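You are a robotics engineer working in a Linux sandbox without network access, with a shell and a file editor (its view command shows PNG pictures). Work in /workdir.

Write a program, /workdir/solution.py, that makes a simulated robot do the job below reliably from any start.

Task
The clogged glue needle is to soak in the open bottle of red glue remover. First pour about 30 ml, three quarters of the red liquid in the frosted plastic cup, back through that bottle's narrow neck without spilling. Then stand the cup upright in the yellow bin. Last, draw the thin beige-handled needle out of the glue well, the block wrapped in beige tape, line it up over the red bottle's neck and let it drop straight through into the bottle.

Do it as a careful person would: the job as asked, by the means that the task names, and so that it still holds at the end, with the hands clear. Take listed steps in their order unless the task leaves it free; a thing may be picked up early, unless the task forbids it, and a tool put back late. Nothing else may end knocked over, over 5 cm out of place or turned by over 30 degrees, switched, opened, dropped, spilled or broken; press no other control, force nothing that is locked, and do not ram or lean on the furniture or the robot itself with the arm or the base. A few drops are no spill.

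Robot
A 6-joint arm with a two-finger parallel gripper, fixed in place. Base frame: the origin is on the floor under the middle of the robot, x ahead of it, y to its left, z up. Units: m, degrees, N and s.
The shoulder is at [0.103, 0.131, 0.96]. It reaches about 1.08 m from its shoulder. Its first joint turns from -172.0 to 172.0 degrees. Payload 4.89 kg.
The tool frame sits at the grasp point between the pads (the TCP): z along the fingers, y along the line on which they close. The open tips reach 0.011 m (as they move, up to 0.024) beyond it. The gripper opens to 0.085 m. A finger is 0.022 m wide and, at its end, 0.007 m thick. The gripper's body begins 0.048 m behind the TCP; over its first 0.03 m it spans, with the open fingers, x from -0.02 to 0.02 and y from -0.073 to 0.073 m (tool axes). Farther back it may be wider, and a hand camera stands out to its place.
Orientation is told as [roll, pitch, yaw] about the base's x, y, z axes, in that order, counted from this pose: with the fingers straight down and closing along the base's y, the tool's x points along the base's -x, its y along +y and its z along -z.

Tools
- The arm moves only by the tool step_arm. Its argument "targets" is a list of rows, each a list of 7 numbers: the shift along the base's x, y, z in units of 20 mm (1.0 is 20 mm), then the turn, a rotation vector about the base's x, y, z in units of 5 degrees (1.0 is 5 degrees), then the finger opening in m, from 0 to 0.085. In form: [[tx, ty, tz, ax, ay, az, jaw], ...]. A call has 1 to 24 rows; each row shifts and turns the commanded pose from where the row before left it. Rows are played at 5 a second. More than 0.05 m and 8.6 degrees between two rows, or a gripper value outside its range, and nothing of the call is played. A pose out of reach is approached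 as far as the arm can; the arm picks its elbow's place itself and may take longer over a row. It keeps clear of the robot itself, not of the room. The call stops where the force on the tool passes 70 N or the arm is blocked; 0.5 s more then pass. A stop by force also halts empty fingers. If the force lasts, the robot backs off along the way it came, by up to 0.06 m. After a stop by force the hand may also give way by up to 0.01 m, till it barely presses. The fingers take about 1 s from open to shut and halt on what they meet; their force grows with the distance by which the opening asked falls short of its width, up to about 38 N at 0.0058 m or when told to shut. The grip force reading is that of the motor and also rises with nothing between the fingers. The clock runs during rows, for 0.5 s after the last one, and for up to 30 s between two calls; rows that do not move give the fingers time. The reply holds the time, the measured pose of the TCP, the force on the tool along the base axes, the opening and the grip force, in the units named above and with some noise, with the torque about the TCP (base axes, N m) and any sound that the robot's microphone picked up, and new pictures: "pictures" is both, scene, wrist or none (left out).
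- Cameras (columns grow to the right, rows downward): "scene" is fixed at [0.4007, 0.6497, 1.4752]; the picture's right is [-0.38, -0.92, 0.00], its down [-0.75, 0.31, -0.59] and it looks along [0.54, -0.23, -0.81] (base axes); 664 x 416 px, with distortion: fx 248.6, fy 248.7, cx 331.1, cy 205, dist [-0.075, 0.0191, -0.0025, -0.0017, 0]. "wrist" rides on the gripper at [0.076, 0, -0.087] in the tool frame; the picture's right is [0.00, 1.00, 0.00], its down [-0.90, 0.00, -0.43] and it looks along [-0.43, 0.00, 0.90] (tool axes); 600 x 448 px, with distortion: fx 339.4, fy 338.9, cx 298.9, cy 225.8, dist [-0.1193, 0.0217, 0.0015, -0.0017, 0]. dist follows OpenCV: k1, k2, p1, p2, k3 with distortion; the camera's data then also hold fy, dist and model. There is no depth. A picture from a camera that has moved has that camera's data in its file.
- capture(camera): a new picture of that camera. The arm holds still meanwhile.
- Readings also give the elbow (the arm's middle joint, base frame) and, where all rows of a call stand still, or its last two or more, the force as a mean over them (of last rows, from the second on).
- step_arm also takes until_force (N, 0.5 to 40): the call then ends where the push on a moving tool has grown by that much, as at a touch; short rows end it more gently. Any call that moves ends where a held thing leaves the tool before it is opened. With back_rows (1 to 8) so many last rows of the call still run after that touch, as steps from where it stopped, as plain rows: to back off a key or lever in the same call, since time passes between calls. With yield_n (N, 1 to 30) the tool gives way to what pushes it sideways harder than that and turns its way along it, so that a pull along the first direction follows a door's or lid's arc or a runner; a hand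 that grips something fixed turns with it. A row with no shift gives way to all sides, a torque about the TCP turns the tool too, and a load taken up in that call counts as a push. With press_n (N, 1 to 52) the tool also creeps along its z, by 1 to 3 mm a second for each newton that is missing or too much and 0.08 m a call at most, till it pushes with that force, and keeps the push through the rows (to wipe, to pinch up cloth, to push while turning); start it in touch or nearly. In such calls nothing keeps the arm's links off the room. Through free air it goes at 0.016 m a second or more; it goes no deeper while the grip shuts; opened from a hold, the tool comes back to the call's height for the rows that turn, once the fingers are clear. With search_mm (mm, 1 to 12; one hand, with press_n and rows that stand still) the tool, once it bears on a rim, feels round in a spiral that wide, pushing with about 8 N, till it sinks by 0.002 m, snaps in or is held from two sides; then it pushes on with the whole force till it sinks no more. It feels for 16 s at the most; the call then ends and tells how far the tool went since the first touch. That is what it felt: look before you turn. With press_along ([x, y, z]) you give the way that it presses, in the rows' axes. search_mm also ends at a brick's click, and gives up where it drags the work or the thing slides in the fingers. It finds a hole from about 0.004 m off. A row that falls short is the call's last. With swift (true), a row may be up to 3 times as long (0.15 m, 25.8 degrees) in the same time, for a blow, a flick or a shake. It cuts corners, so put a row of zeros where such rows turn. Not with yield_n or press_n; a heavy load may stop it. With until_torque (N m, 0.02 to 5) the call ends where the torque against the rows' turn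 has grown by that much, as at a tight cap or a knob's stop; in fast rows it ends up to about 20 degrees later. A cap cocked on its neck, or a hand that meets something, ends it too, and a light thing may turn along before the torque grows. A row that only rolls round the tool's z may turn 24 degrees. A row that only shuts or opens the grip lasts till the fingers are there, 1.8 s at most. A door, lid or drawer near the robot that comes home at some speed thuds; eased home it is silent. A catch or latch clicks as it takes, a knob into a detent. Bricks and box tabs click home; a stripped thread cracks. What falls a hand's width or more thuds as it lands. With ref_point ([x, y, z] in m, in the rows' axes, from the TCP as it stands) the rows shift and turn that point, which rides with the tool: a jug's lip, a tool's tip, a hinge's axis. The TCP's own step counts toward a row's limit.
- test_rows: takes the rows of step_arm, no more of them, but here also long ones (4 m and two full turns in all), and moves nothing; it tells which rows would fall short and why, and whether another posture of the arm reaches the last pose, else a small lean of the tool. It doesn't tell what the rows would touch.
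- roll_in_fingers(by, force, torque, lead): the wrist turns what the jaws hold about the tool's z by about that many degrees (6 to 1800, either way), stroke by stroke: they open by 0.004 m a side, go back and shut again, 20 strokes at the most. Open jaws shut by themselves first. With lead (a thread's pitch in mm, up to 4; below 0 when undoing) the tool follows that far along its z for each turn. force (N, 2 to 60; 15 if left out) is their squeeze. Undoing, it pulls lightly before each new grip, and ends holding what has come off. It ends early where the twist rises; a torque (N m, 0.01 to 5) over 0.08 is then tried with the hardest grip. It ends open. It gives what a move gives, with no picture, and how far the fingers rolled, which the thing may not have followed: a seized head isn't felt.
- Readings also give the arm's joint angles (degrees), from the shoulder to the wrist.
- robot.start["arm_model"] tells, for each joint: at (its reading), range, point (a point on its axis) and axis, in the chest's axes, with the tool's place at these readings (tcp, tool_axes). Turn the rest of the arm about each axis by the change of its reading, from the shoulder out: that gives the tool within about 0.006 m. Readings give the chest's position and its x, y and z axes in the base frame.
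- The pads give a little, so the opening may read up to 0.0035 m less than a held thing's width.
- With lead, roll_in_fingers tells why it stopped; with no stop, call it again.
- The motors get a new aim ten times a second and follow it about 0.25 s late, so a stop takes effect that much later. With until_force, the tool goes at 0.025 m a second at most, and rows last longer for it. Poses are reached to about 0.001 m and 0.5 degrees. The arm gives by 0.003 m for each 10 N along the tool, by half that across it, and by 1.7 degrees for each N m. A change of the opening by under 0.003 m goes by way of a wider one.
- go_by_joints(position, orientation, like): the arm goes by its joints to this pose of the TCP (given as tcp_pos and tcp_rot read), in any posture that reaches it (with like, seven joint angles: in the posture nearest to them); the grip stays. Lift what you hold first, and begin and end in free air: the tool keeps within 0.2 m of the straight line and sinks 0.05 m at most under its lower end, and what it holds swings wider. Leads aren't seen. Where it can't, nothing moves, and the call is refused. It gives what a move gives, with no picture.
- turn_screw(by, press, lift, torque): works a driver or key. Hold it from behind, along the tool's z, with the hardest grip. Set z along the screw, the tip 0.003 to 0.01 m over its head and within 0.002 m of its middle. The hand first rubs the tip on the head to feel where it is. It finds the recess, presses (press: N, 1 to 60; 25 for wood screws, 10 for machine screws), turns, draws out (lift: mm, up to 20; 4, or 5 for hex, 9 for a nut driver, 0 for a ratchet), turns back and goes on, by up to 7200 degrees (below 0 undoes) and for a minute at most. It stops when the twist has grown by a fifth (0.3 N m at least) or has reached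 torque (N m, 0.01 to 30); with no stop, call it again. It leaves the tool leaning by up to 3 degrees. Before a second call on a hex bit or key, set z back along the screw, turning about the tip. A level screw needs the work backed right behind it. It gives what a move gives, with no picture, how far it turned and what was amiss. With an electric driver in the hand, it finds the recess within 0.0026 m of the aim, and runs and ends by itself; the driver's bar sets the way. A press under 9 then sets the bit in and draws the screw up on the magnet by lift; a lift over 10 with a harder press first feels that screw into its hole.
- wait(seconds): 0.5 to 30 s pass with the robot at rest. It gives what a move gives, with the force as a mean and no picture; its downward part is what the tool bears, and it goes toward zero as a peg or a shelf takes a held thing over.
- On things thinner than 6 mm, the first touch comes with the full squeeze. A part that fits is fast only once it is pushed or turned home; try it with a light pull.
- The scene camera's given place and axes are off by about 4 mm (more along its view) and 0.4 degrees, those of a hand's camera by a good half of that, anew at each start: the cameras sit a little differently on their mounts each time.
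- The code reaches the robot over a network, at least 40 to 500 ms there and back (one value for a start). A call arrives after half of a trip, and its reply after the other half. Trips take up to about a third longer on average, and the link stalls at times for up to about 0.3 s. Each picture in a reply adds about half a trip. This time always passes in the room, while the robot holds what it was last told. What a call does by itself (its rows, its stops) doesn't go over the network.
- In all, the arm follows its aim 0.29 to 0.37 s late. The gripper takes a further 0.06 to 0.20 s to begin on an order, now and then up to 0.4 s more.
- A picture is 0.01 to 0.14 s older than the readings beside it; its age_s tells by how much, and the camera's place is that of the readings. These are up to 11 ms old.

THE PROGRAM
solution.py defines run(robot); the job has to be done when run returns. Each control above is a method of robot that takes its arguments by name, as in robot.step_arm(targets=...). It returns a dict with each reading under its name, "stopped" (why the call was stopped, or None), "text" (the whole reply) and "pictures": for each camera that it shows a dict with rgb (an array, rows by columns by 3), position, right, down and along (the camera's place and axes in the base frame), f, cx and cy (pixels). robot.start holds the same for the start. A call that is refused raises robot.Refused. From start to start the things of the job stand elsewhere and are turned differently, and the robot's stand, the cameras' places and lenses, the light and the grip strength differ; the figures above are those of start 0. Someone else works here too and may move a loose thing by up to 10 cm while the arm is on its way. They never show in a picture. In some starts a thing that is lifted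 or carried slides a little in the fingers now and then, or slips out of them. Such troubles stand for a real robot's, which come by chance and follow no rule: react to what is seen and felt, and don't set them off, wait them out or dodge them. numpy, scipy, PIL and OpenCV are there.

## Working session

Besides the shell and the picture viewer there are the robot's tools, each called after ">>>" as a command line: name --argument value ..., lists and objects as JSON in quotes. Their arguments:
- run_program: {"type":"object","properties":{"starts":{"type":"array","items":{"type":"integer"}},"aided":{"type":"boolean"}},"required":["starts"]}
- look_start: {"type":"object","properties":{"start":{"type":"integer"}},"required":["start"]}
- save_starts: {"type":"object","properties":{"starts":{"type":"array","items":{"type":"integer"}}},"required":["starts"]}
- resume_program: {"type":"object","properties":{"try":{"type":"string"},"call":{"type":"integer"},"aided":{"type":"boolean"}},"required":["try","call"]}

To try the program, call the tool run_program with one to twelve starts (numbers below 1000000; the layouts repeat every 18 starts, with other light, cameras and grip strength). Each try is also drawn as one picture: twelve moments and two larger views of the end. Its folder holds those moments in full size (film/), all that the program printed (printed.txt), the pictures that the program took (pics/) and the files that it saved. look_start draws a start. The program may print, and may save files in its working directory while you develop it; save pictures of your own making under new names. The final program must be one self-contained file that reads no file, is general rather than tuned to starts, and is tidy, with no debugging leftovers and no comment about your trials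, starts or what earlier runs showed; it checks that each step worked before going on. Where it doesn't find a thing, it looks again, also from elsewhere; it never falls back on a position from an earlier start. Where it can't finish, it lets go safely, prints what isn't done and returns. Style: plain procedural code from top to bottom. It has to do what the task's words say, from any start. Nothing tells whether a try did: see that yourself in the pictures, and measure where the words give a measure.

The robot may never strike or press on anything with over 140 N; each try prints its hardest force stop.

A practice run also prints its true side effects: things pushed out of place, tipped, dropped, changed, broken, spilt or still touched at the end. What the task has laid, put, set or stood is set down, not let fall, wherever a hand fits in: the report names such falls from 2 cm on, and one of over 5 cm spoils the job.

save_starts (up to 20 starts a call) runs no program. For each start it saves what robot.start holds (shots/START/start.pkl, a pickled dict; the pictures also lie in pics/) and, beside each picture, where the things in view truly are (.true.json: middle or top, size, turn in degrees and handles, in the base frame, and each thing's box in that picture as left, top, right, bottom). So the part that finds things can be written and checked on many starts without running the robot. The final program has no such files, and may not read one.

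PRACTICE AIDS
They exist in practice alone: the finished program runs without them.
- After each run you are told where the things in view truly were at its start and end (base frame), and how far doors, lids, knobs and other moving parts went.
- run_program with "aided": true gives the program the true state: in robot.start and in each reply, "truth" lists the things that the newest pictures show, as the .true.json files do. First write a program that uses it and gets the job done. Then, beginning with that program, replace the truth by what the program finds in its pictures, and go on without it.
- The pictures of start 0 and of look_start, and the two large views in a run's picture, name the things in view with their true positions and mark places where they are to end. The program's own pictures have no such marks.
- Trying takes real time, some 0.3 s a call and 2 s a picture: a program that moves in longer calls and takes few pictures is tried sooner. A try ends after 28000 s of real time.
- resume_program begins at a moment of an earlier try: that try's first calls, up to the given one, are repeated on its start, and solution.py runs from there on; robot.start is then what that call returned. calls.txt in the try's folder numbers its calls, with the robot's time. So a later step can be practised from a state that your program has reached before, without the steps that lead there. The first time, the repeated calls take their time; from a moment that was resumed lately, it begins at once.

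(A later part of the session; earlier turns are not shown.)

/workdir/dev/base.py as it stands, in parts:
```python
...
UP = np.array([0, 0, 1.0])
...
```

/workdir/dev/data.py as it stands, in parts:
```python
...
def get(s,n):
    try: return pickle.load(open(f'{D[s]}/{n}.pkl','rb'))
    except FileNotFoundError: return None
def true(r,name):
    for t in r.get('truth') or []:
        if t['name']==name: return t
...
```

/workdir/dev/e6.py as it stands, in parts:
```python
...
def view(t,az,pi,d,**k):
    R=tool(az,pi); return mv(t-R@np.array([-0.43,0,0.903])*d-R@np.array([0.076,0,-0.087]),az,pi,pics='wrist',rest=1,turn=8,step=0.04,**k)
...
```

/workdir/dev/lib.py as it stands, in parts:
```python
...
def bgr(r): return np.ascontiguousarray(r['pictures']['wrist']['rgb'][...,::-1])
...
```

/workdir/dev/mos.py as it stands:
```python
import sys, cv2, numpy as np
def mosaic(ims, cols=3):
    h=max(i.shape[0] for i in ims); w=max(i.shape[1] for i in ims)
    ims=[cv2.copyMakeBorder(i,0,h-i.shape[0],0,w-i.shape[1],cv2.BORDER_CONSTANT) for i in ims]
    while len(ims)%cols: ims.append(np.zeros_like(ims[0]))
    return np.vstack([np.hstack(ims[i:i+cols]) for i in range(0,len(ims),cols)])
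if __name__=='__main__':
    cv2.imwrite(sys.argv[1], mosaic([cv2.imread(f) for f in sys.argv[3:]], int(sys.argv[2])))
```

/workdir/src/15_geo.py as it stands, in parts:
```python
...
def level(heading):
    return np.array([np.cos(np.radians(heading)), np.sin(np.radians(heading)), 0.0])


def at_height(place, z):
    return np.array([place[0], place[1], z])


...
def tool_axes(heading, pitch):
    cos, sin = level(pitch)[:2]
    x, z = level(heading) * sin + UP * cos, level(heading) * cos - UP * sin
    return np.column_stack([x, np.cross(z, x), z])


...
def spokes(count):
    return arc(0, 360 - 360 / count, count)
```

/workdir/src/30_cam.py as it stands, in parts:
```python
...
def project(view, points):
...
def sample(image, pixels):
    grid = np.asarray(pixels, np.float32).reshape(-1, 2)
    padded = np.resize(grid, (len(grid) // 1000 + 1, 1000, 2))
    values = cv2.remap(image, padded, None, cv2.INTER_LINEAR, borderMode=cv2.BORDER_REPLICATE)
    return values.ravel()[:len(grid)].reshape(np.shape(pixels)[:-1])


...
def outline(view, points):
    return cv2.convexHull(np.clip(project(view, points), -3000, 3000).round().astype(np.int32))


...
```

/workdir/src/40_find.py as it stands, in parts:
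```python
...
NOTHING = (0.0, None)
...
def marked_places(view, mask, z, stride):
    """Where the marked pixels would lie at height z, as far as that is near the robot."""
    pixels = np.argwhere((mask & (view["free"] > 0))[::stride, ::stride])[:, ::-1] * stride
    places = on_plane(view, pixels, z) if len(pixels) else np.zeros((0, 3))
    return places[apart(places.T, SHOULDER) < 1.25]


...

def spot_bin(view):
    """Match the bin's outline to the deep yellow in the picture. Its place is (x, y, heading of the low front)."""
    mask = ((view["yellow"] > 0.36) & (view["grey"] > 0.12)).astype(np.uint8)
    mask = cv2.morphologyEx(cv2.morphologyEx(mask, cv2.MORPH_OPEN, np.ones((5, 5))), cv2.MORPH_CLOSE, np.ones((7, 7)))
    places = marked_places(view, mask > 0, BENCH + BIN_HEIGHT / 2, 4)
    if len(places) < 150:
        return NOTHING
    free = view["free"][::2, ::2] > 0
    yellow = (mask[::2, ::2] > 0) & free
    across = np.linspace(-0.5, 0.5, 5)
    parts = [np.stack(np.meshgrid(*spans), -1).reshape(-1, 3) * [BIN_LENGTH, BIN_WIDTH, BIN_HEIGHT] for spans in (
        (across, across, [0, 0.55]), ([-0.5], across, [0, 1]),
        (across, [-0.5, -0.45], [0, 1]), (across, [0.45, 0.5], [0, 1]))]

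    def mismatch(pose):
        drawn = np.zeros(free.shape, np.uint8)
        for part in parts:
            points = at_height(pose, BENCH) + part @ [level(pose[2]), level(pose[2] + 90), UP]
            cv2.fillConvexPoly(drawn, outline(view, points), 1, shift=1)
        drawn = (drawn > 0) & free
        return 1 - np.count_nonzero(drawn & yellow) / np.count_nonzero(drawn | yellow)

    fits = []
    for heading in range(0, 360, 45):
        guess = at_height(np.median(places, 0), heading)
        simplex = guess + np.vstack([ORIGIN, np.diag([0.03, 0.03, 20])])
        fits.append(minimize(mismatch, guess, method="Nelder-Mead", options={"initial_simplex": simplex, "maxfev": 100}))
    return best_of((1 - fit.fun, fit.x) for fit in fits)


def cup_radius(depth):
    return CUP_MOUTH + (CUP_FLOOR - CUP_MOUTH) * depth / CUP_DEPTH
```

```bash
cd /workdir && cat dev/base.py dev/plan.py dev/e6.py; cat dev/lib.py dev/data.py
```

```text
import pickle, time, os
import numpy as np, cv2
from scipy.spatial.transform import Rotation as Rot
np.set_printoptions(precision=4, suppress=True, linewidth=200)
DOWN = np.diag([-1.0, 1.0, -1.0])
UP = np.array([0, 0, 1.0])
def pose(r):
    return np.array(r['tcp_pos'], float), Rot.from_euler('xyz', r['tcp_rot'], degrees=True).as_matrix() @ DOWN
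def tool(az, pitch):
    """fingers point along azimuth az, pitch degrees below level; camera on the upper/far side"""
    a, p = np.radians(az), np.radians(pitch)
    h = np.array([np.cos(a), np.sin(a), 0])
    z = h*np.cos(p) - UP*np.sin(p)
    x = h*np.sin(p) + UP*np.cos(p)
    return np.column_stack([x, np.cross(z, x), z])
def go(robot, r, p, R, jaw, step=0.04, turn=8.0, pics=None, rest=1, **kw):
    p0, R0 = pose(r)
    if R is None: R = R0
    d = np.asarray(p)-p0
    w = Rot.from_matrix(R@R0.T).as_rotvec(degrees=True)
    n = max(1, int(np.ceil(max(np.linalg.norm(d)/step, np.linalg.norm(w)/turn))))
    rows = [[*(d/n/0.02), *(w/n/5), jaw]]*n + [[0]*6+[jaw]]*rest
    rows = [[float(v) for v in x] for x in rows]
    while rows:
        k = dict(kw)
        if len(rows) <= 24 and pics: k['pictures'] = pics
        r = robot.step_arm(targets=rows[:24], **k)
        rows = rows[24:]
        if r['stopped']:
            print('STOP', r['stopped']); break
    return r
def keep(name, r):
    pickle.dump(r, open(name+'.pkl', 'wb'))
def things(r):
    t = r.get('truth')
    return {x['name']: x for x in t} if isinstance(t, list) else t
def look_pose(target, az, elev, dist, flip=False):
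    """camera looks along azimuth az, elev degrees below level, from dist"""
    R = tool(az, elev-25.5)
    if flip: R = tool(az+180, 180-elev-25.5)
    along = R@np.array([-0.43, 0, 0.903])
    return np.asarray(target)-along*dist-R@np.array([0.076, 0, -0.087]), R
def project(cam, P):
    d = np.asarray(P, float)-cam['position']
    z = d@cam['along']; x = d@cam['right']/z; y = d@cam['down']/z
    k1, k2, p1, p2, k3 = cam.get('dist', np.zeros(5))
    q = x*x+y*y; g = 1+q*(k1+q*(k2+q*k3))
    return np.stack([cam['cx']+cam['f']*(x*g+2*p1*x*y+p2*(q+2*x*x)),
                     cam['cy']+cam.get('fy', cam['f'])*(y*g+p1*(q+2*y*y)+2*p2*x*y)], -1)
def rays(cam, uv):
    uv = np.asarray(uv, float)
    K = np.array([[cam['f'], 0, cam['cx']], [0, cam.get('fy', cam['f']), cam['cy']], [0, 0, 1]])
    n = cv2.undistortPointsIter(uv.reshape(-1, 1, 2), K, np.asarray(cam.get('dist', np.zeros(5)), float), None, None, (1, 20, 0)).reshape(uv.shape)
    d = n[..., :1]*cam['right']+n[..., 1:]*cam['down']+cam['along']
    return d/np.linalg.norm(d, axis=-1, keepdims=True)
def on_plane(cam, uv, z):
    d = rays(cam, uv)
    return cam['position']+d*((z-cam['position'][2])/d[..., 2:])
def circle(c, r, axis=UP, n=90):
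    a = np.linspace(0, 2*np.pi, n, endpoint=False)
    u = np.cross(axis, [0.3, 1, 0.01]); u /= np.linalg.norm(u); v = np.cross(axis, u)
    return np.asarray(c)+r*(np.cos(a)[:, None]*u+np.sin(a)[:, None]*v)
def ik(p, R):
    W = p-0.242*R[:, 2]-np.array([0.06, 0, 0.96])
    q1 = np.arctan2(W[1], W[0])-np.arcsin(0.134/np.hypot(W[0], W[1]))
    n = np.array([-np.sin(q1), np.cos(q1), 0]); h = np.array([np.cos(q1), np.sin(q1), 0])
    a5 = np.cross(n, R[:, 2]); a5 /= np.linalg.norm(a5)
    V = W+0.1*a5
    u, v = V@h, V[2]; D = np.hypot(u, v)
    c = (D*D-0.425**2-0.392**2)/(2*0.425*0.392)
    q3 = np.arccos(np.clip(c, -1, 1))
    q2 = np.arctan2(u, v)-np.arctan2(0.392*np.sin(q3), 0.425+0.392*np.cos(q3))
    q4 = q2+q3+np.arctan2(-a5[2], -a5@h)
    q5 = np.arccos(n@R[:, 2])
    q6 = np.arctan2(np.cross(a5, R[:, 0])@R[:, 2], a5@R[:, 0])
    return np.degrees([q1, q2, q3, q4, q5, q6]), D
S = {}
def play(poses, jaw=None, pics=None, rest=0, **kw):
    if jaw is not None: S['jaw'] = jaw
    rows = []
    for p, R in poses:
        d = np.round(p-S['p'], 4); w = np.round(Rot.from_matrix(R@S['R'].T).as_rotvec(degrees=True), 2)
        rows.append([*(d/0.02), *(w/5), S['jaw']])
        S['p'], S['R'] = S['p']+d, Rot.from_rotvec(w, degrees=True).as_matrix()@S['R']
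    rows += [[0]*6+[S['jaw']]]*rest
    rows = [[float(v) for v in x] for x in rows]
    while rows:
        k = dict(kw)
        if len(rows) <= 24 and pics: k['pictures'] = pics
        r = S['robot'].step_arm(targets=rows[:24], **k)
        rows = rows[24:]
        if r['stopped']:
            print('STOP', r['stopped'][:45]); S['p'], S['R'] = pose(r); break
    return r
def mv(p, az=None, pitch=None, ref=np.zeros(3), step=0.03, turn=6.0, ease=True, **kw):
    az = S['az'] if az is None else az; pitch = S['pitch'] if pitch is None else pitch
    p0 = S['p']+S['R']@ref; p = np.asarray(p, float)
    n = max(1, int(np.ceil((1.6 if ease else 1)*max(np.linalg.norm(p-p0)/step, np.hypot(az-S['az'], pitch-S['pitch'])/turn))))
    L = []
    for i in range(1, n+1):
        t = (1-np.cos(np.pi*i/n))/2 if ease else i/n
        R = tool(S['az']+t*(az-S['az']), S['pitch']+t*(pitch-S['pitch']))
        L.append((p0+t*(p-p0)-R@ref, R))
    S['az'], S['pitch'] = az, pitch
    return play(L, **kw)
def init(robot, jaw=0.085):
    S['robot'] = robot; S['p'], S['R'] = pose(robot.start); S['jaw'] = jaw
    y = S['R'][:, 1]; q1 = robot.start['joint angles'][0]
    az = np.degrees(np.arctan2(y[0], -y[1])); S['az'] = q1+(az-q1) % 360
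    h = np.array([np.cos(np.radians(az)), np.sin(np.radians(az)), 0])
    S['pitch'] = np.degrees(np.arctan2(-S['R'][2, 2], S['R'][:, 2]@h))
def rep(name, r, *names):
    p, R = pose(r)
    print(name, 't', r['clock'], 'err', (p-S['p'])*1000, Rot.from_matrix(R@S['R'].T).as_rotvec(degrees=True).round(2), 'w', r['gripper_width'], r['gripper_force'], r.get('mean force'), {k: v for k, v in r.items() if 'sound' in k or 'hear' in k})
    for t in r.get('truth') or []:
        if any(n in t['name'] for n in names): print('     ', {k: v for k, v in t.items() if k not in ('box', 'size')})
    if r['pictures']: keep(name, r)
def nextparam():
    L=open('/workdir/dev/queue.txt').read().strip().split('\n')
    open('/workdir/dev/queue.txt','w').write('\n'.join(L[1:])+'\n')
    print('PARAM',L[0])
    return eval(L[0])
HAND = np.array([[0, 0.052, -0.06, 0.023], [0, -0.052, -0.06, 0.023], [0, 0.02, -0.068, 0.023], [0, -0.02, -0.068, 0.023],
                 [0, 0.025, -0.1, 0.033], [0, -0.025, -0.1, 0.033], [0, 0, -0.125, 0.04], [0, 0, -0.17, 0.045], [0, 0, -0.242, 0.065],
                 [0.085, 0, -0.105, 0.035], [0.05, 0, -0.125, 0.03], [-0.052, 0, -0.125, 0.03]])
def clearance(p, R, jaw, posts):
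    fingers = [[0, s*(jaw/2+y), z, r] for s in (-1, 1) for y, z, r in ((0, 0, 0.012), (0.008, -0.025, 0.016))]
    balls = np.vstack([HAND, fingers])
    c = p+balls[:, :3]@R.T
    posts = np.asarray(posts)
    side = np.linalg.norm(c[:, None, :2]-posts[:, :2], axis=-1)-posts[:, 2]
    above = c[:, 2:]-posts[:, 3]
    gap = np.hypot(np.maximum(side, 0), np.maximum(above, 0))+np.minimum(np.maximum(side, above), 0)
    return (gap-balls[:, 3:]).min()
def level(az): return np.array([np.cos(np.radians(az)), np.sin(np.radians(az)), 0])
def reachable(p, az, pitch, lim=0.806):
    q, D = ik(p, tool(az, pitch))
    return D < lim and abs(az-q[0]-180) < 150 and 35 < q[4] < 145 and abs(q[5]) < 160
def bin_posts(c, yaw):
    u, v = level(yaw), level(yaw+90)
    pts = [c+u*s*0.072+v*t for s in (-1, 1) for t in np.linspace(-0.115, 0.115, 17)]+[c+v*s*0.115+u*t for s in (-1, 1) for t in np.linspace(-0.06, 0.06, 9)]
    return [[*q[:2], 0.006, 0.875] for q in pts]
def inreach(p, R):
    for _ in range(4):
        ex = ik(p, R)[1]-0.81
        if ex <= 0: break
        d = p-[0.06, 0, p[2]]; p = p-ex*d/np.linalg.norm(d)
    return p
def mv(p, az=None, pitch=None, ref=np.zeros(3), step=0.03, turn=6.0, ease=True, **kw):
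    az = S['az'] if az is None else az; pitch = S['pitch'] if pitch is None else pitch
    p0 = S['p']+S['R']@ref; p = np.asarray(p, float)
    n = max(1, int(np.ceil((1.6 if ease else 1)*max(np.linalg.norm(p-p0)/step, np.hypot(az-S['az'], pitch-S['pitch'])/turn))))
    L = []
    for i in range(1, n+1):
        t = (1-np.cos(np.pi*i/n))/2 if ease else i/n
        R = tool(S['az']+t*(az-S['az']), S['pitch']+t*(pitch-S['pitch']))
        L.append((inreach(p0+t*(p-p0)-R@ref, R), R))
    S['az'], S['pitch'] = az, pitch
    return play(L, **kw)
def bearing(p): return np.degrees(np.arctan2(p[1], p[0]-0.06))
def plan_grasp(g, P, posts):
    best = []
    for az in np.arange(60, 440, 5.):
        R = tool(az, P)
        if not (reachable(g, az, P) and reachable(g+UP*0.17, az, P, 0.81)): continue
        c = min(clearance(g+UP*d, R, 0.085, posts) for d in (0, 0.03))
        best.append((min(c, 0.03)-abs(az-bearing(g)-180)*5e-5, az, c))
    return max(best)[1:] if best else (0,0)
def plan_pour(neck, P, lip, posts):
    best = []
    for az in np.arange(60, 440, 5.):
        Q = [(neck+UP*h-tool(az, P+t)@lip, P+t) for t, h in ((60, 0.04), (66, 0.006), (88, 0.006))]
        if not all(reachable(p, az, t) for p, t in Q): continue
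        c = min(clearance(p, tool(az, t), 0.07, posts) for p, t in Q)
        best.append((min(c, 0.035)-abs(az-bearing(neck)-175)*1e-4, az, c))
    return max(best)[1:] if best else (0,0)
def plan_bin(c, yaw, P):
    best = []; posts = bin_posts(c, yaw)
    for az in yaw+np.arange(-180, 720, 180.):
      for da in (-15, 0, 15):
        for a in (-0.03, -0.015, 0, 0.015, 0.03):
            for b in (0, 0.005, 0.01):
                p = np.r_[c[:2], 0.82]+level(yaw+90)*a+level(az)*b
                if not (reachable(p, az+da, P) and reachable(p+UP*0.14, az+da, P, 0.81)): continue
                k = min(clearance(p, tool(az+da, P), 0.085, posts), 0.03-b)
                best.append((k, az+da, a, b))
    return max(best) if best else None
TR={}
def see(name, r, what=None):
    if r['pictures']: keep(name, r)
    T=things(r) or {}
    TR.update(T)
    if what:
        p,R=pose(r); t=T.get(what)
        snd=[l for l in r['text'].split('\n') if 'sound' in l.lower() or 'hear' in l.lower()]
        q=((R.T@(np.array(t['centre'])-p))*1000).round(0) if t else np.zeros(3)
        if name not in ('at','n3','n4','n5','closed','n11') and np.linalg.norm(q-S.get('q',0))>2.5 or snd: print(name, r['clock'], 'w',r['gripper_width'],r['gripper_force'], q, t and t['tilt'], *snd)
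        S['q']=q
    return r
def cen(n): return np.array(TR[n].get('centre') or TR[n]['top'])
def view(t,az,pi,d,**k):
    R=tool(az,pi); return mv(t-R@np.array([-0.43,0,0.903])*d-R@np.array([0.076,0,-0.087]),az,pi,pics='wrist',rest=1,turn=8,step=0.04,**k)
def run(robot):
    init(robot); C='frosted plastic cup'; B='glue remover bottle'; N='glue needle'
    for i,b in enumerate((15,45,70)):
        see('s%d'%i,view(np.array([0.06,0,0.75])+level(b)*0.85,b+180,82,0.55))
    nd=cen(N); P=70
    fixed=[[*nd[:2],0.015,0.823],[*nd[:2],0.06,0.775],[*cen('glue bottle')[:2],0.028,0.876]]
    for i in range(3):
        g=np.r_[cen(C)[:2],0.816]
        az,c=plan_grasp(g,P,fixed+[[*cen(B)[:2],0.024,0.883]])
        see('g0',mv(g+UP*0.13,az,P,turn=8,step=0.04,pics='wrist',rest=1))
        see('g1',mv(g+UP*0.05,pics='wrist',rest=1))
        if np.linalg.norm(cen(C)[:2]-g[:2])<0.003: break
        print('CUP MOVED',cen(C)-g); mv(g+UP*0.13)
    see('at',mv(g,step=0.012,pics='wrist',rest=1),C)
    see('closed',play([],jaw=0.06,rest=4,pics='wrist'),C)
    see('l1',mv(g+UP*0.02,step=0.006,pics='wrist',rest=1),C)
    see('l2',mv(g+UP*0.17,step=0.02,pics='wrist',rest=1),C)
    lip=tool(0,P).T@np.array([0.036,0,0.022]); neck=np.r_[cen(B)[:2],0.883]
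    az2,c=plan_pour(neck,P,lip,fixed)
    see('l3',mv(neck+UP*0.1,az2,P+30,turn=5,step=0.025,pics='wrist',rest=1),C)
    see('l4',mv(neck+UP*0.06,az2,P+56,ref=lip,turn=4,step=0.02,pics='wrist',rest=1),C)
    see('l5',mv(neck+UP*0.02,az2,P+60,ref=lip,turn=4,step=0.02,pics='wrist',rest=1),C)
    np.linalg.norm((cen(B)-neck)[:2])>0.002 and print('bottle moved',(cen(B)-neck)[:2])
    mv(neck+UP*0.06,az2,P+56,ref=lip,turn=4,step=0.02)
    mv(neck+UP*0.1,az2,P,turn=4,step=0.02)
    bc=cen('reject bin'); yaw=TR['reject bin']['yaw']; k,az3,a,b=plan_bin(bc,yaw,P)
    p=np.r_[bc[:2],0.82]+level(yaw+90)*a+level(az3)*b
    see('b0',mv(p+UP*0.17,az3,P,turn=6,pics='wrist',rest=1),C)
    np.linalg.norm((cen('reject bin')-bc)[:2])>0.002 and print('bin moved',(cen('reject bin')-bc)[:2],TR['reject bin']['yaw']-yaw); p[:2]+=(cen('reject bin')-bc)[:2]; mv(p+UP*0.15)
    see('b1',mv(p+UP*0.02,step=0.02,pics='wrist',rest=1),C)
    see('b2',mv(p-UP*0.015,step=0.002,ease=False,until_force=3,pics='wrist'),C)
    play([],jaw=0.085,rest=3)
    see('b3',mv(p+UP*0.15,step=0.02,pics='wrist',rest=1))
    nd=cen(N); top=nd+UP*0.02
    for i,(az,pi) in enumerate(((165,100),(285,100),(225,105))):
        see('n%d'%i,view(top,az,pi,0.24))
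    nd=cen(N); ax=UP*np.cos(np.radians(15))+level(50)*np.sin(np.radians(15)); g=nd+ax*0.027
    see('n3',mv(g+ax*0.04,230,105,pics='wrist',rest=1,jaw=0.03),N)
    see('n4',mv(g,step=0.01,pics='wrist',rest=1),N)
    see('n5',play([],jaw=0.0,rest=5,pics='wrist'),N)
    see('n6',mv(g+ax*0.05,step=0.008,pics='wrist',rest=1),N)
    see('n7',mv(g+UP*0.17,230,120,pics='wrist',rest=1),N)
    neck=np.r_[cen(B)[:2],0.883]; az=bearing(neck)+175
    see('n8',mv(neck+UP*0.1,az,120,pics='wrist',rest=1),N)
    np.linalg.norm((cen(B)-neck)[:2])>0.002 and print('bottle moved',(cen(B)-neck)[:2]); neck=np.r_[cen(B)[:2],0.883]
    see('n9',mv(neck+UP*0.07,pics='wrist',rest=1),N)
    see('n10',mv(neck+UP*0.045,step=0.008,pics='wrist',rest=1),N)
    see('n11',play([],jaw=0.02,rest=5,pics='wrist'),N)
    see('n12',mv(neck+UP*0.1,jaw=0.085,pics='wrist',rest=1),N)
import glob,sys,time,pickle
sys.path.insert(0,'/workdir/dev')
for f in sorted(glob.glob('/workdir/src/*.py')): exec(compile(open(f).read(),f,'exec'))
from data import *
from mos import mosaic
np.set_printoptions(precision=4, suppress=True, linewidth=200)
state.update(mount=np.zeros(3),white=np.ones(3)*200,held=[])
def crop(im,cx,cy,h,s):
    return cv2.resize(cv2.getRectSubPix(im,(2*h,2*h),(cx-.5,cy-.5)),None,fx=s,fy=s,interpolation=cv2.INTER_CUBIC)
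def bgr(r): return np.ascontiguousarray(r['pictures']['wrist']['rgb'][...,::-1])
def over(r,pix,c=None,h=75,s=4,text=''):
    cx,cy=np.round(np.vstack(pix).mean(0)) if c is None else np.round(c)
    im=crop(bgr(r),cx,cy,h,s)
    for p,col in zip(pix,[(0,255,0),(255,0,0),(0,255,255),(255,0,255),(255,255,0)]*3):
        for u in ((p-[cx-h,cy-h]+.5)*s-.5).reshape(-1,2): cv2.circle(im,tuple(int(round(x)) for x in u),1,col,-1)
    cv2.putText(im,str(text),(5,20),0,0.6,(255,0,0),2)
    return im
def white(s):
    im=np.vstack([get(s,n)['pictures']['wrist']['rgb'][::4,::4].reshape(-1,3) for n in ('s0','s1','s2')]).astype(float)
    m=im.min(1); return np.median(im[(m>np.percentile(m,60))&(im.max(1)<250)],0)
def setup(s):
    state.update(mount=np.zeros(3),held=[]); calibrate([get(s,n) for n in ('s0','s1','s2')])
import glob,pickle,numpy as np
D={int(d.split('start')[1]):d for d in glob.glob('/workdir/runs/01[23]_start*')}
D=dict(sorted(D.items()))
def get(s,n):
    try: return pickle.load(open(f'{D[s]}/{n}.pkl','rb'))
    except FileNotFoundError: return None
def true(r,name):
    for t in r.get('truth') or []:
        if t['name']==name: return t
CUPN='frosted plastic cup'; BOTN='glue remover bottle'; NDN='glue needle'
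def tpos(s,name,views=('s0','s1','s2')):
    for n in views:
        t=true(get(s,n),name)
        if t: return np.array(t.get('centre') or t['top'])
```

View /workdir/start0/pics/000_scene.png

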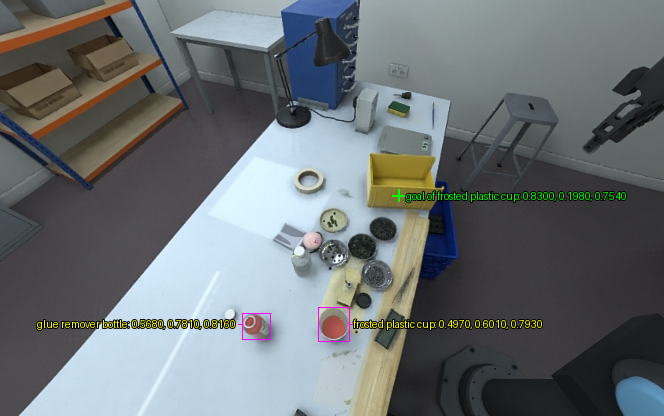

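```bash
cd /workdir && cat dev/t_spot.py dev/t_bin.py dev/t_hand.py dev/t_neck.py dev/mos.py dev/show.py; python3 dev/show.py $(ls -d runs/012_start0) 3 s0 s1 s2 b0 b1 b3
```

```text
from lib import *
from multiprocessing import Pool
cv2.setNumThreads(1)
W={'cup':(spot_cup,CUPN,'s0 s1 s2 g0 g1 n8 n1'),'bot':(spot_bottle,BOTN,'s0 s1 s2 g0 l4 l5 n8 n12 n0'),'glue':(spot_glue_bottle,'glue bottle','s0 s1 s2'),'well':(spot_well,NDN,'s0 s1 s2 n0 n1 n2 n3 b3'),'bin':(spot_bin,'reject bin','s0 s1 s2 b3 n0')}
def one(a):
    k,s=a; f,name,views=W[k]; setup(s); p=tpos(s,name); out=[]
    for n in views.split():
        r=get(s,n)
        if r is None: continue
        t=time.time(); q,x=f(read_picture(r)); t=time.time()-t
        e=999 if x is None else apart(x,p)*1000
        if k=='bin' and x is not None: e+=abs((x[2]+90-true(get(s,'s0'),name)['yaw']+90)%180-90)
        out.append((n,s,q,e,t))
    return out
for k in sys.argv[1:]:
    with Pool(2) as P: R=sum(P.map(one,[(k,s) for s in D]),[])
    for n in W[k][2].split():
        good=[r for r in R if r[0]==n and r[3]<12]; bad=sorted([r for r in R if r[0]==n and r[3]>=12],key=lambda r:-r[2])
        print(k,n,'good',len(good),np.round(sorted(r[2] for r in good)[:4],2),'err',round(max([r[3] for r in good],default=0),1),'bad',[(r[1],round(float(r[2]),2),round(r[3])) for r in bad[:4]],'t',round(max(r[4] for r in R if r[0]==n),2))
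from lib import *
ims=[]
for s,n in ((11,'s0'),(16,'s0'),(3,'s0'),(13,'s0'),(17,'s0'),(9,'b0'),(6,'b0'),(12,'s0')):
    setup(s); r=get(s,n); v=read_picture(r); q,x=spot_bin(v)
    im=bgr(r); cv2.putText(im,f'{s} {q:.2f}',(5,20),0,.7,(0,0,255),2)
    y=cv2.applyColorMap(np.clip(v['yellow']*400,0,255).astype(np.uint8),cv2.COLORMAP_JET); y[v['free']==0]//=2
    ims+=[cv2.resize(i,None,fx=.75,fy=.75) for i in (im,y)]
cv2.imwrite('/workdir/pics/m.png',mosaic(ims,4))
from lib import *
ims=[];im2=[];A=[];B=[]
for s in D:
    setup(s); O=spokes(72)
    r=get(s,'l2'); v=read_picture(r); us=np.zeros_like(v['free']); us[3:-25,3:-3]=1
    def fr(x):
        R=v['tool']@tool_axes(0,x[3]).T; return v['tcp']+v['tool']@tool_axes(0,70).T@x[:3],R*[1,x[4],1]
    def m(x):
        c,R=fr(x); return band_edges(v,c+0.0364*O@R.T,x[5],c)+[(c+(0.0303*O-UP*0.0689)@R.T,'red',-1,c-R[:,2]*.069)]
    x,q=fit_edges(v,m,[0,0,.018,70,.9,.0022],[.003,.001,.003,4,.03,.0002],us)
    line=f"{s} w{v['width']*1000:.1f} {(x[:3]*1000).round(1)} {x[3]:.1f} {x[4]:.3f} {x[5]*1000:.2f} {q:.2f} | "
    a=[v['width'],*x]
    r=get(s,'l5'); v=read_picture(r)
    arc=np.array([level(t) for t in np.linspace(110,250,30)])
    def m(x):
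        c,R=fr(x); return band_edges(v,c+0.0364*O@R.T,0.0022,c)+band_edges(v,c+(x[5]*arc-UP*0.083)@R.T,x[6],c-R[:,2]*.083)
    x,q=fit_edges(v,m,[*x[:5],.028,.0015],[.003,.001,.003,4,.01,.001,.0003],us)
    c,R=fr(x); t=true(r,CUPN)
    print(line+f"w{v['width']*1000:.1f} {(x[:3]*1000).round(1)} {x[3]:.1f} {x[4]:.3f} {(x[5:]*1000).round(2)} {q:.2f} tilt {np.degrees(np.arccos(R[2,2])):.1f} {t['tilt']}",((c-R[:,2]*0.042-t['centre'])@R*1000).round(1))
    A.append(a+list(x))
    if s in (0,1,9,12): ims.append(over(r,[edge_pixels(v,m(x))],c=(300,290),h=100,s=4))
    nk=at_height(tpos(s,BOTN),0.883); away=unit((nk-v['place'])*[1,1,0]); h=np.degrees(np.arctan2(away[1],away[0]))
    far=np.array([level(h+t) for t in np.linspace(-85,85,24)]); near=-far
    def m(x):
        c=nk+x[:3]; return [(c+x[3]*far,'pale',1,c),(c-UP*0.015+0.0135*far,'pale',0,c-UP*.015),(c-UP*0.015+x[4]*near,'pale',0,c-UP*.015),(c-UP*0.015+x[4]*far,'pale',0,c-UP*.015),(c-UP*x[5]+0.0135*near,'red',1,c-UP*.015),(c-UP*x[5]+x[4]*far,'pale',-1,c-UP*.015)]
    x,q=fit_edges(v,m,[0,0,0,.011,.0107,.017],[.002]*3+[.0005,.0005,.001]); B.append(np.r_[x[:3]@away,x[:3]@np.cross(UP,away),x[2:]]*1000)
    if s in (0,1,5,12): im2.append(over(r,[edge_pixels(v,m(x))],h=66,s=6))
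A=np.array(A); print(np.median(A,0),np.polyfit(A[:,0],A[:,5],1)); print(np.mean(B,0),np.std(B,0))
cv2.imwrite('/workdir/pics/m.png',mosaic(ims,2)); cv2.imwrite('/workdir/pics/m1.png',mosaic(im2,2))
from lib import *
for n in ('l5','n10','n9','l4'):
  B=[]
  for s in D:
    setup(s); r=get(s,n)
    if r is None: continue
    v=read_picture(r)
    nk=at_height(tpos(s,BOTN),0.883); away=unit((nk-v['place'])*[1,1,0]); h=np.degrees(np.arctan2(away[1],away[0]))
    far=np.array([level(h+t) for t in np.linspace(-88,88,24)]); near=-far
    def m(x):
        c=nk+x[:3]; k=c-UP*x[6]; return [(c+x[3]*far,'pale',1,c),(c+x[3]*near,'pale',-1,c),(k+x[7]*far,'pale',0,k),(k+x[4]*near,'pale',0,k),(k+x[4]*far,'pale',1,k),(k-UP*x[5]+x[7]*near,'pale',0,k),(k-UP*x[5]+x[4]*far,'pale',-1,k)]
    x,q=fit_edges(v,m,[0,0,0,.011,.0108,.002,.0155,.0135],[.002]*3+[.00001,.0003,.0003,.0005,.0003]); B.append(np.r_[x[:3]@away,x[:3]@np.cross(UP,away),x[2:]]*1000)
  print(n,np.median(B,0).round(2),np.std(B,0).round(2))
ims=[]
for s,n in ((0,'n0'),(1,'n1'),(12,'n2'),(5,'n6')):
    setup(s); r=get(s,n); v=read_picture(r); im=r['pictures']['wrist']['rgb']/state['white']
    o=((im[...,0]-im[...,2])/(im[...,0]+im[...,2]+.1)).astype(np.float32)
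    for L in (v['yellow'],o):
        L=cv2.GaussianBlur(L,(0,0),.8)
        T=cv2.morphologyEx(L,cv2.MORPH_TOPHAT,cv2.getStructuringElement(cv2.MORPH_ELLIPSE,(15,15)))
        ims.append(cv2.cvtColor(np.clip(T*1000,0,255).astype(np.uint8),8))
    ims.append(bgr(r))
cv2.imwrite('/workdir/pics/m.png',mosaic([i[:340] for i in ims],3))
ims=[]
for s,n in ((0,'s0'),(7,'s0'),(8,'s0'),(13,'s0'),(9,'b3'),(5,'s0')):
    setup(s); r=get(s,n); v=read_picture(r); c=at_height(tpos(s,'reject bin'),.75); yaw=true(get(s,'s0'),'reject bin')['yaw']
    P=np.array([c+level(yaw)*a*.075+level(yaw+90)*b*.1175+UP*z for a in (-1,1) for b in np.linspace(-1,1,11) for z in (0,.125)])
    ims.append(over(r,[project(v,P)],h=150 if n=='s0' else 200,s=2 if n=='s0' else 1.5,text=(s,yaw)))
cv2.imwrite('/workdir/pics/m1.png',mosaic(ims,3))
import sys, cv2, numpy as np
def mosaic(ims, cols=3):
    h=max(i.shape[0] for i in ims); w=max(i.shape[1] for i in ims)
    ims=[cv2.copyMakeBorder(i,0,h-i.shape[0],0,w-i.shape[1],cv2.BORDER_CONSTANT) for i in ims]
    while len(ims)%cols: ims.append(np.zeros_like(ims[0]))
    return np.vstack([np.hstack(ims[i:i+cols]) for i in range(0,len(ims),cols)])
if __name__=='__main__':
    cv2.imwrite(sys.argv[1], mosaic([cv2.imread(f) for f in sys.argv[3:]], int(sys.argv[2])))
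import sys; sys.path.insert(0,'/workdir/dev')
from z import *
d=sys.argv[1]; ims=[]
for n in sys.argv[3:]:
    c='wrist'
    if n.endswith(':s'): n=n[:-2]; c='scene'
    im=np.ascontiguousarray(load(f'{d}/{n}.pkl')['pictures'][c]['rgb'][...,::-1])[:,:600].copy()
    cv2.putText(im,n,(5,20),0,0.7,(0,255,0),2); ims.append(im)
cv2.imwrite('/workdir/pics/m.png',mosaic(ims,int(sys.argv[2])))
```

View /workdir/pics/m.png

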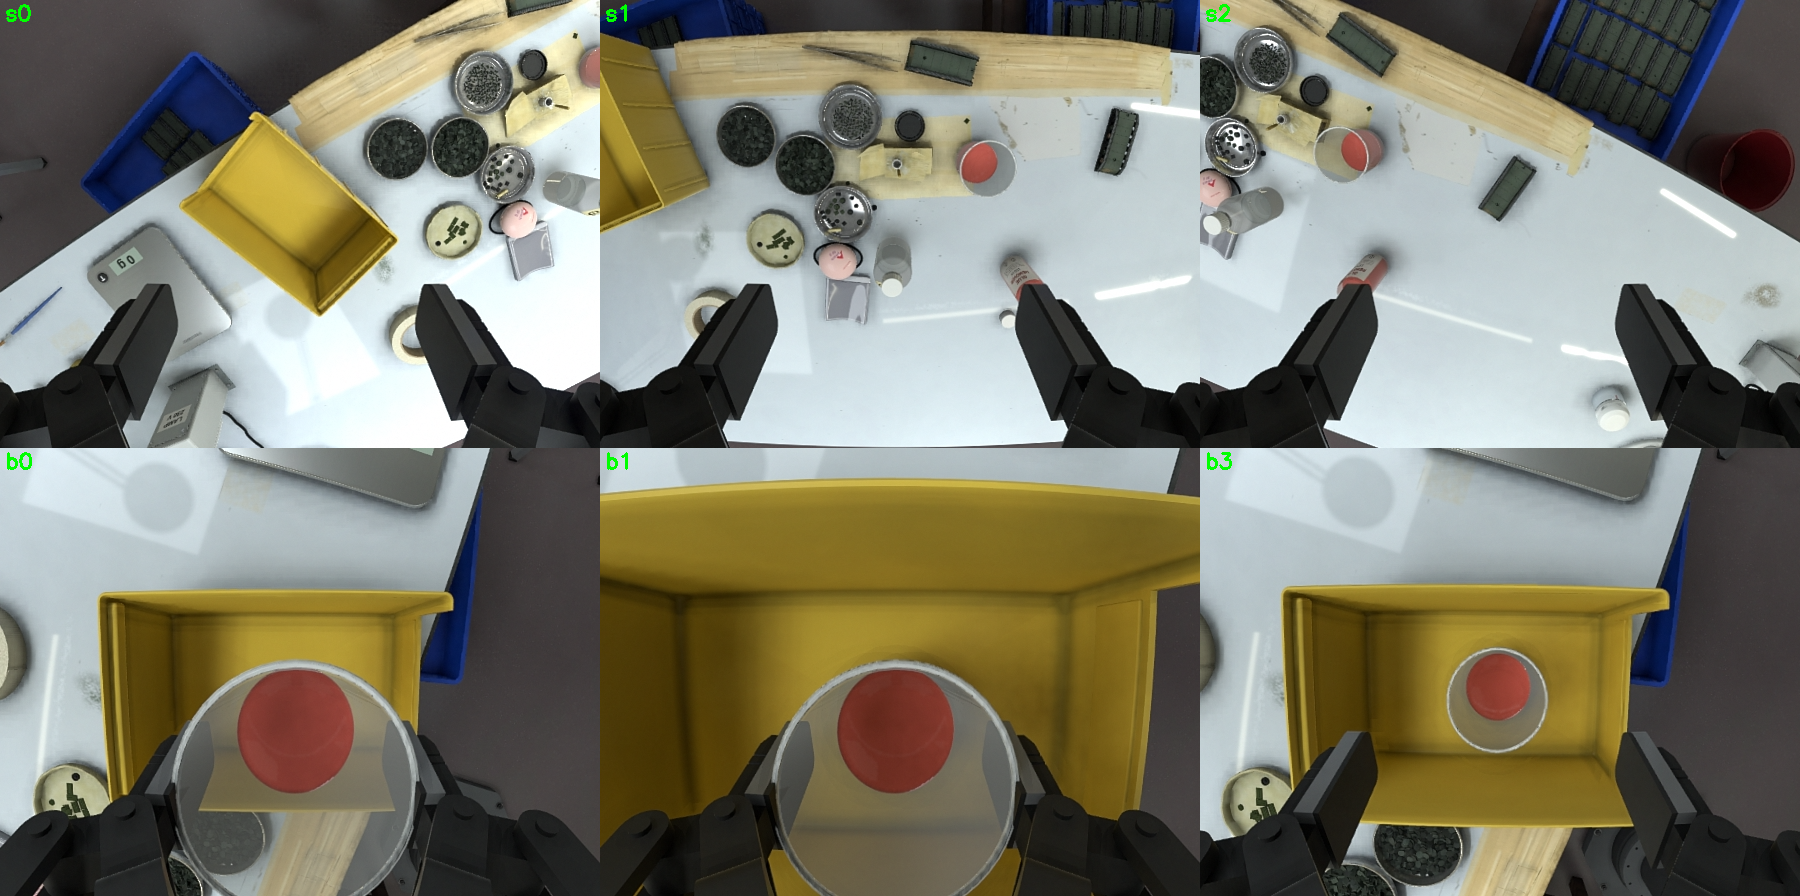

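```bash
cd /workdir && python3 - <<'E'
import re
p='src/40_find.py'; s=open(p).read()
a=s.index('def spot_bin'); b=s.index('def cup_radius')
s=s[:a]+'''def spot_bin(view):
    """Match the bin's outline to the deep yellow in the picture. Its place is (x, y, heading of the low front).

    Only its inside has to be yellow: the outer walls look pale at a grazing angle.
    """
    mask = ((view["yellow"] > 0.33) & (view["grey"] > 0.12)).astype(np.uint8)
    mask = cv2.morphologyEx(cv2.morphologyEx(mask, cv2.MORPH_CLOSE, np.ones((3, 3))), cv2.MORPH_OPEN, np.ones((7, 7)))
    places = marked_places(view, mask > 0, BENCH + BIN_HEIGHT * 0.8, 4)
    if len(places) < 150:
        return NOTHING
    free = view["free"][::2, ::2] > 0
    yellow = (mask[::2, ::2] > 0) & free
    across = np.linspace(-0.5, 0.5, 5)
    parts = [np.stack(np.meshgrid(*spans), -1).reshape(-1, 3) * [BIN_LENGTH, BIN_WIDTH, BIN_HEIGHT] for spans in (
        (across, across, [1]), (across, across, [0, 0.55]), ([-0.5], across, [0, 1]),
        (across, [-0.5, -0.45], [0, 1]), (across, [0.45, 0.5], [0, 1]))]

    def placed(part, pose):
        return at_height(pose, BENCH) + part @ [level(pose[2]), level(pose[2] + 90), UP]

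    def mismatch(pose):
        opening, whole = np.zeros((2, *free.shape), np.uint8)
        for part in parts:
            cv2.fillConvexPoly(opening if part is parts[0] else whole, outline(view, placed(part, pose)), 1, shift=1)
        return 1 - np.count_nonzero(whole & yellow) / np.count_nonzero(opening & whole & free | yellow)

    def settle(pose, size):
        simplex = pose + size * np.vstack([ORIGIN, np.diag([0.03, 0.03, 20])])
        return minimize(mismatch, pose, method="Nelder-Mead", options={"initial_simplex": simplex, "maxfev": 80}).x

    poses = sorted((settle(at_height(np.median(places, 0), heading), 1) for heading in range(0, 360, 45)), key=mismatch)
    pose = min((settle(settle(pose, -0.5), 0.2) for pose in poses[:3]), key=mismatch)
    in_view = sample(view["free"], project(view, placed(parts[0], pose))).mean()
    return (1 - mismatch(pose)) * np.interp(in_view, [0, 0.4, 1], [0, 0.9, 1]), pose


'''+s[b:]
open(p,'w').write(s)
p='dev/t_spot.py'; s=open(p).read()
s=s.replace("'s0 s1 s2 b3 n0'","'s0 s1 s2 b0 b3 n0'").replace("t=time.time(); q,x","state['held']=[np.vstack([(0.04*spokes(16)+UP*z)@tool_axes(0,70) for z in (0.018,-0.066)])] if n=='b0' else []\n        t=time.time(); q,x")
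open(p,'w').write(s)
E
python3 dev/t_spot.py bin
cat > dev/t_n.py <<'E'
from lib import *
ims=[]
for s,n in ((0,'n0'),(0,'n1'),(0,'n2'),(0,'n3'),(0,'n4'),(0,'n6'),(0,'n8'),(0,'n9'),(5,'n6')):
    ims.append(bgr(get(s,n))); cv2.putText(ims[-1],f'{s} {n}',(5,20),0,.7,(0,0,255),2)
cv2.imwrite('/workdir/pics/m.png',mosaic(ims,3))
print(true(get(0,'n0'),NDN)); print(true(get(5,'n6'),NDN))
for s in D: print(s, {k:v for k,v in true(get(s,'n0'),NDN).items() if k not in('box','name')})
E
python3 dev/t_n.py
```

```text
bin s0 good 18 [0.93 0.95 0.95 0.95] err 7.2 bad [] t 0.32
bin s1 good 7 [0.36 0.55 0.89 0.9 ] err 11.8 bad [(10, 0.92, 14), (5, 0.92, 15), (11, 0.92, 13), (4, 0.91, 17)] t 0.32
bin s2 good 0 [] err 0 bad [(0, 0.0, 999), (1, 0.0, 999), (2, 0.0, 999), (3, 0.0, 999)] t 0.01
bin b0 good 18 [0.88 0.88 0.88 0.89] err 3.2 bad [] t 0.33
bin b3 good 18 [0.81 0.81 0.82 0.82] err 3.1 bad [] t 0.33
bin n0 good 0 [] err 0 bad [(4, 0.05, 216), (10, 0.04, 222), (0, 0.0, 999), (1, 0.0, 999)] t 0.32
{'name': 'glue needle', 'centre': [0.582, 0.521, 0.788], 'size': [0.004, 0.004, 0.068], 'yaw': -44.0, 'tilt': 15, 'foot_top_z': [0.754, 0.821]}
{'name': 'glue needle', 'centre': [0.465, 0.547, 0.764], 'size': [0.004, 0.004, 0.068], 'yaw': -10.0, 'tilt': 111, 'foot_top_z': [0.749, 0.778]}
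0 {'centre': [0.582, 0.521, 0.788], 'size': [0.004, 0.004, 0.068], 'yaw': -44.0, 'tilt': 15, 'foot_top_z': [0.754, 0.821]}
1 {'centre': [0.583, 0.52, 0.788], 'size': [0.004, 0.004, 0.068], 'yaw': -44.0, 'tilt': 15, 'foot_top_z': [0.754, 0.821]}
2 {'centre': [0.512, 0.52, 0.788], 'size': [0.004, 0.004, 0.068], 'yaw': -44.0, 'tilt': 15, 'foot_top_z': [0.754, 0.821]}
3 {'centre': [0.512, 0.52, 0.788], 'size': [0.004, 0.004, 0.068], 'yaw': -44.0, 'tilt': 15, 'foot_top_z': [0.754, 0.821]}
4 {'centre': [0.512, 0.52, 0.788], 'size': [0.004, 0.004, 0.068], 'yaw': -44.0, 'tilt': 15, 'foot_top_z': [0.754, 0.821]}
5 {'centre': [0.441, 0.52, 0.788], 'size': [0.004, 0.004, 0.068], 'yaw': -44.0, 'tilt': 15, 'foot_top_z': [0.754, 0.821]}
6 {'centre': [0.512, 0.591, 0.788], 'size': [0.004, 0.004, 0.068], 'yaw': -44.0, 'tilt': 15, 'foot_top_z': [0.754, 0.821]}
7 {'centre': [0.582, 0.521, 0.788], 'size': [0.004, 0.004, 0.068], 'yaw': -44.0, 'tilt': 15, 'foot_top_z': [0.754, 0.821]}
8 {'centre': [0.476, 0.485, 0.788], 'size': [0.004, 0.004, 0.068], 'yaw': -44.0, 'tilt': 15, 'foot_top_z': [0.754, 0.821]}
9 {'centre': [0.476, 0.556, 0.788], 'size': [0.004, 0.004, 0.068], 'yaw': -44.0, 'tilt': 15, 'foot_top_z': [0.754, 0.821]}
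10 {'centre': [0.547, 0.556, 0.788], 'size': [0.004, 0.004, 0.068], 'yaw': -44.0, 'tilt': 15, 'foot_top_z': [0.754, 0.821]}
11 {'centre': [0.476, 0.556, 0.788], 'size': [0.004, 0.004, 0.068], 'yaw': -44.0, 'tilt': 15, 'foot_top_z': [0.754, 0.821]}
12 {'centre': [0.512, 0.52, 0.788], 'size': [0.004, 0.004, 0.068], 'yaw': -44.0, 'tilt': 15, 'foot_top_z': [0.754, 0.821]}
13 {'centre': [0.547, 0.556, 0.788], 'size': [0.004, 0.004, 0.068], 'yaw': -44.0, 'tilt': 15, 'foot_top_z': [0.754, 0.821]}
14 {'centre': [0.512, 0.52, 0.788], 'size': [0.004, 0.004, 0.068], 'yaw': -44.0, 'tilt': 15, 'foot_top_z': [0.754, 0.821]}
15 {'centre': [0.477, 0.485, 0.788], 'size': [0.004, 0.004, 0.068], 'yaw': -44.0, 'tilt': 15, 'foot_top_z': [0.754, 0.821]}
16 {'centre': [0.547, 0.556, 0.788], 'size': [0.004, 0.004, 0.068], 'yaw': -44.0, 'tilt': 15, 'foot_top_z': [0.754, 0.821]}
17 {'centre': [0.547, 0.556, 0.788], 'size': [0.004, 0.004, 0.068], 'yaw': -44.0, 'tilt': 15, 'foot_top_z': [0.754, 0.821]}
```

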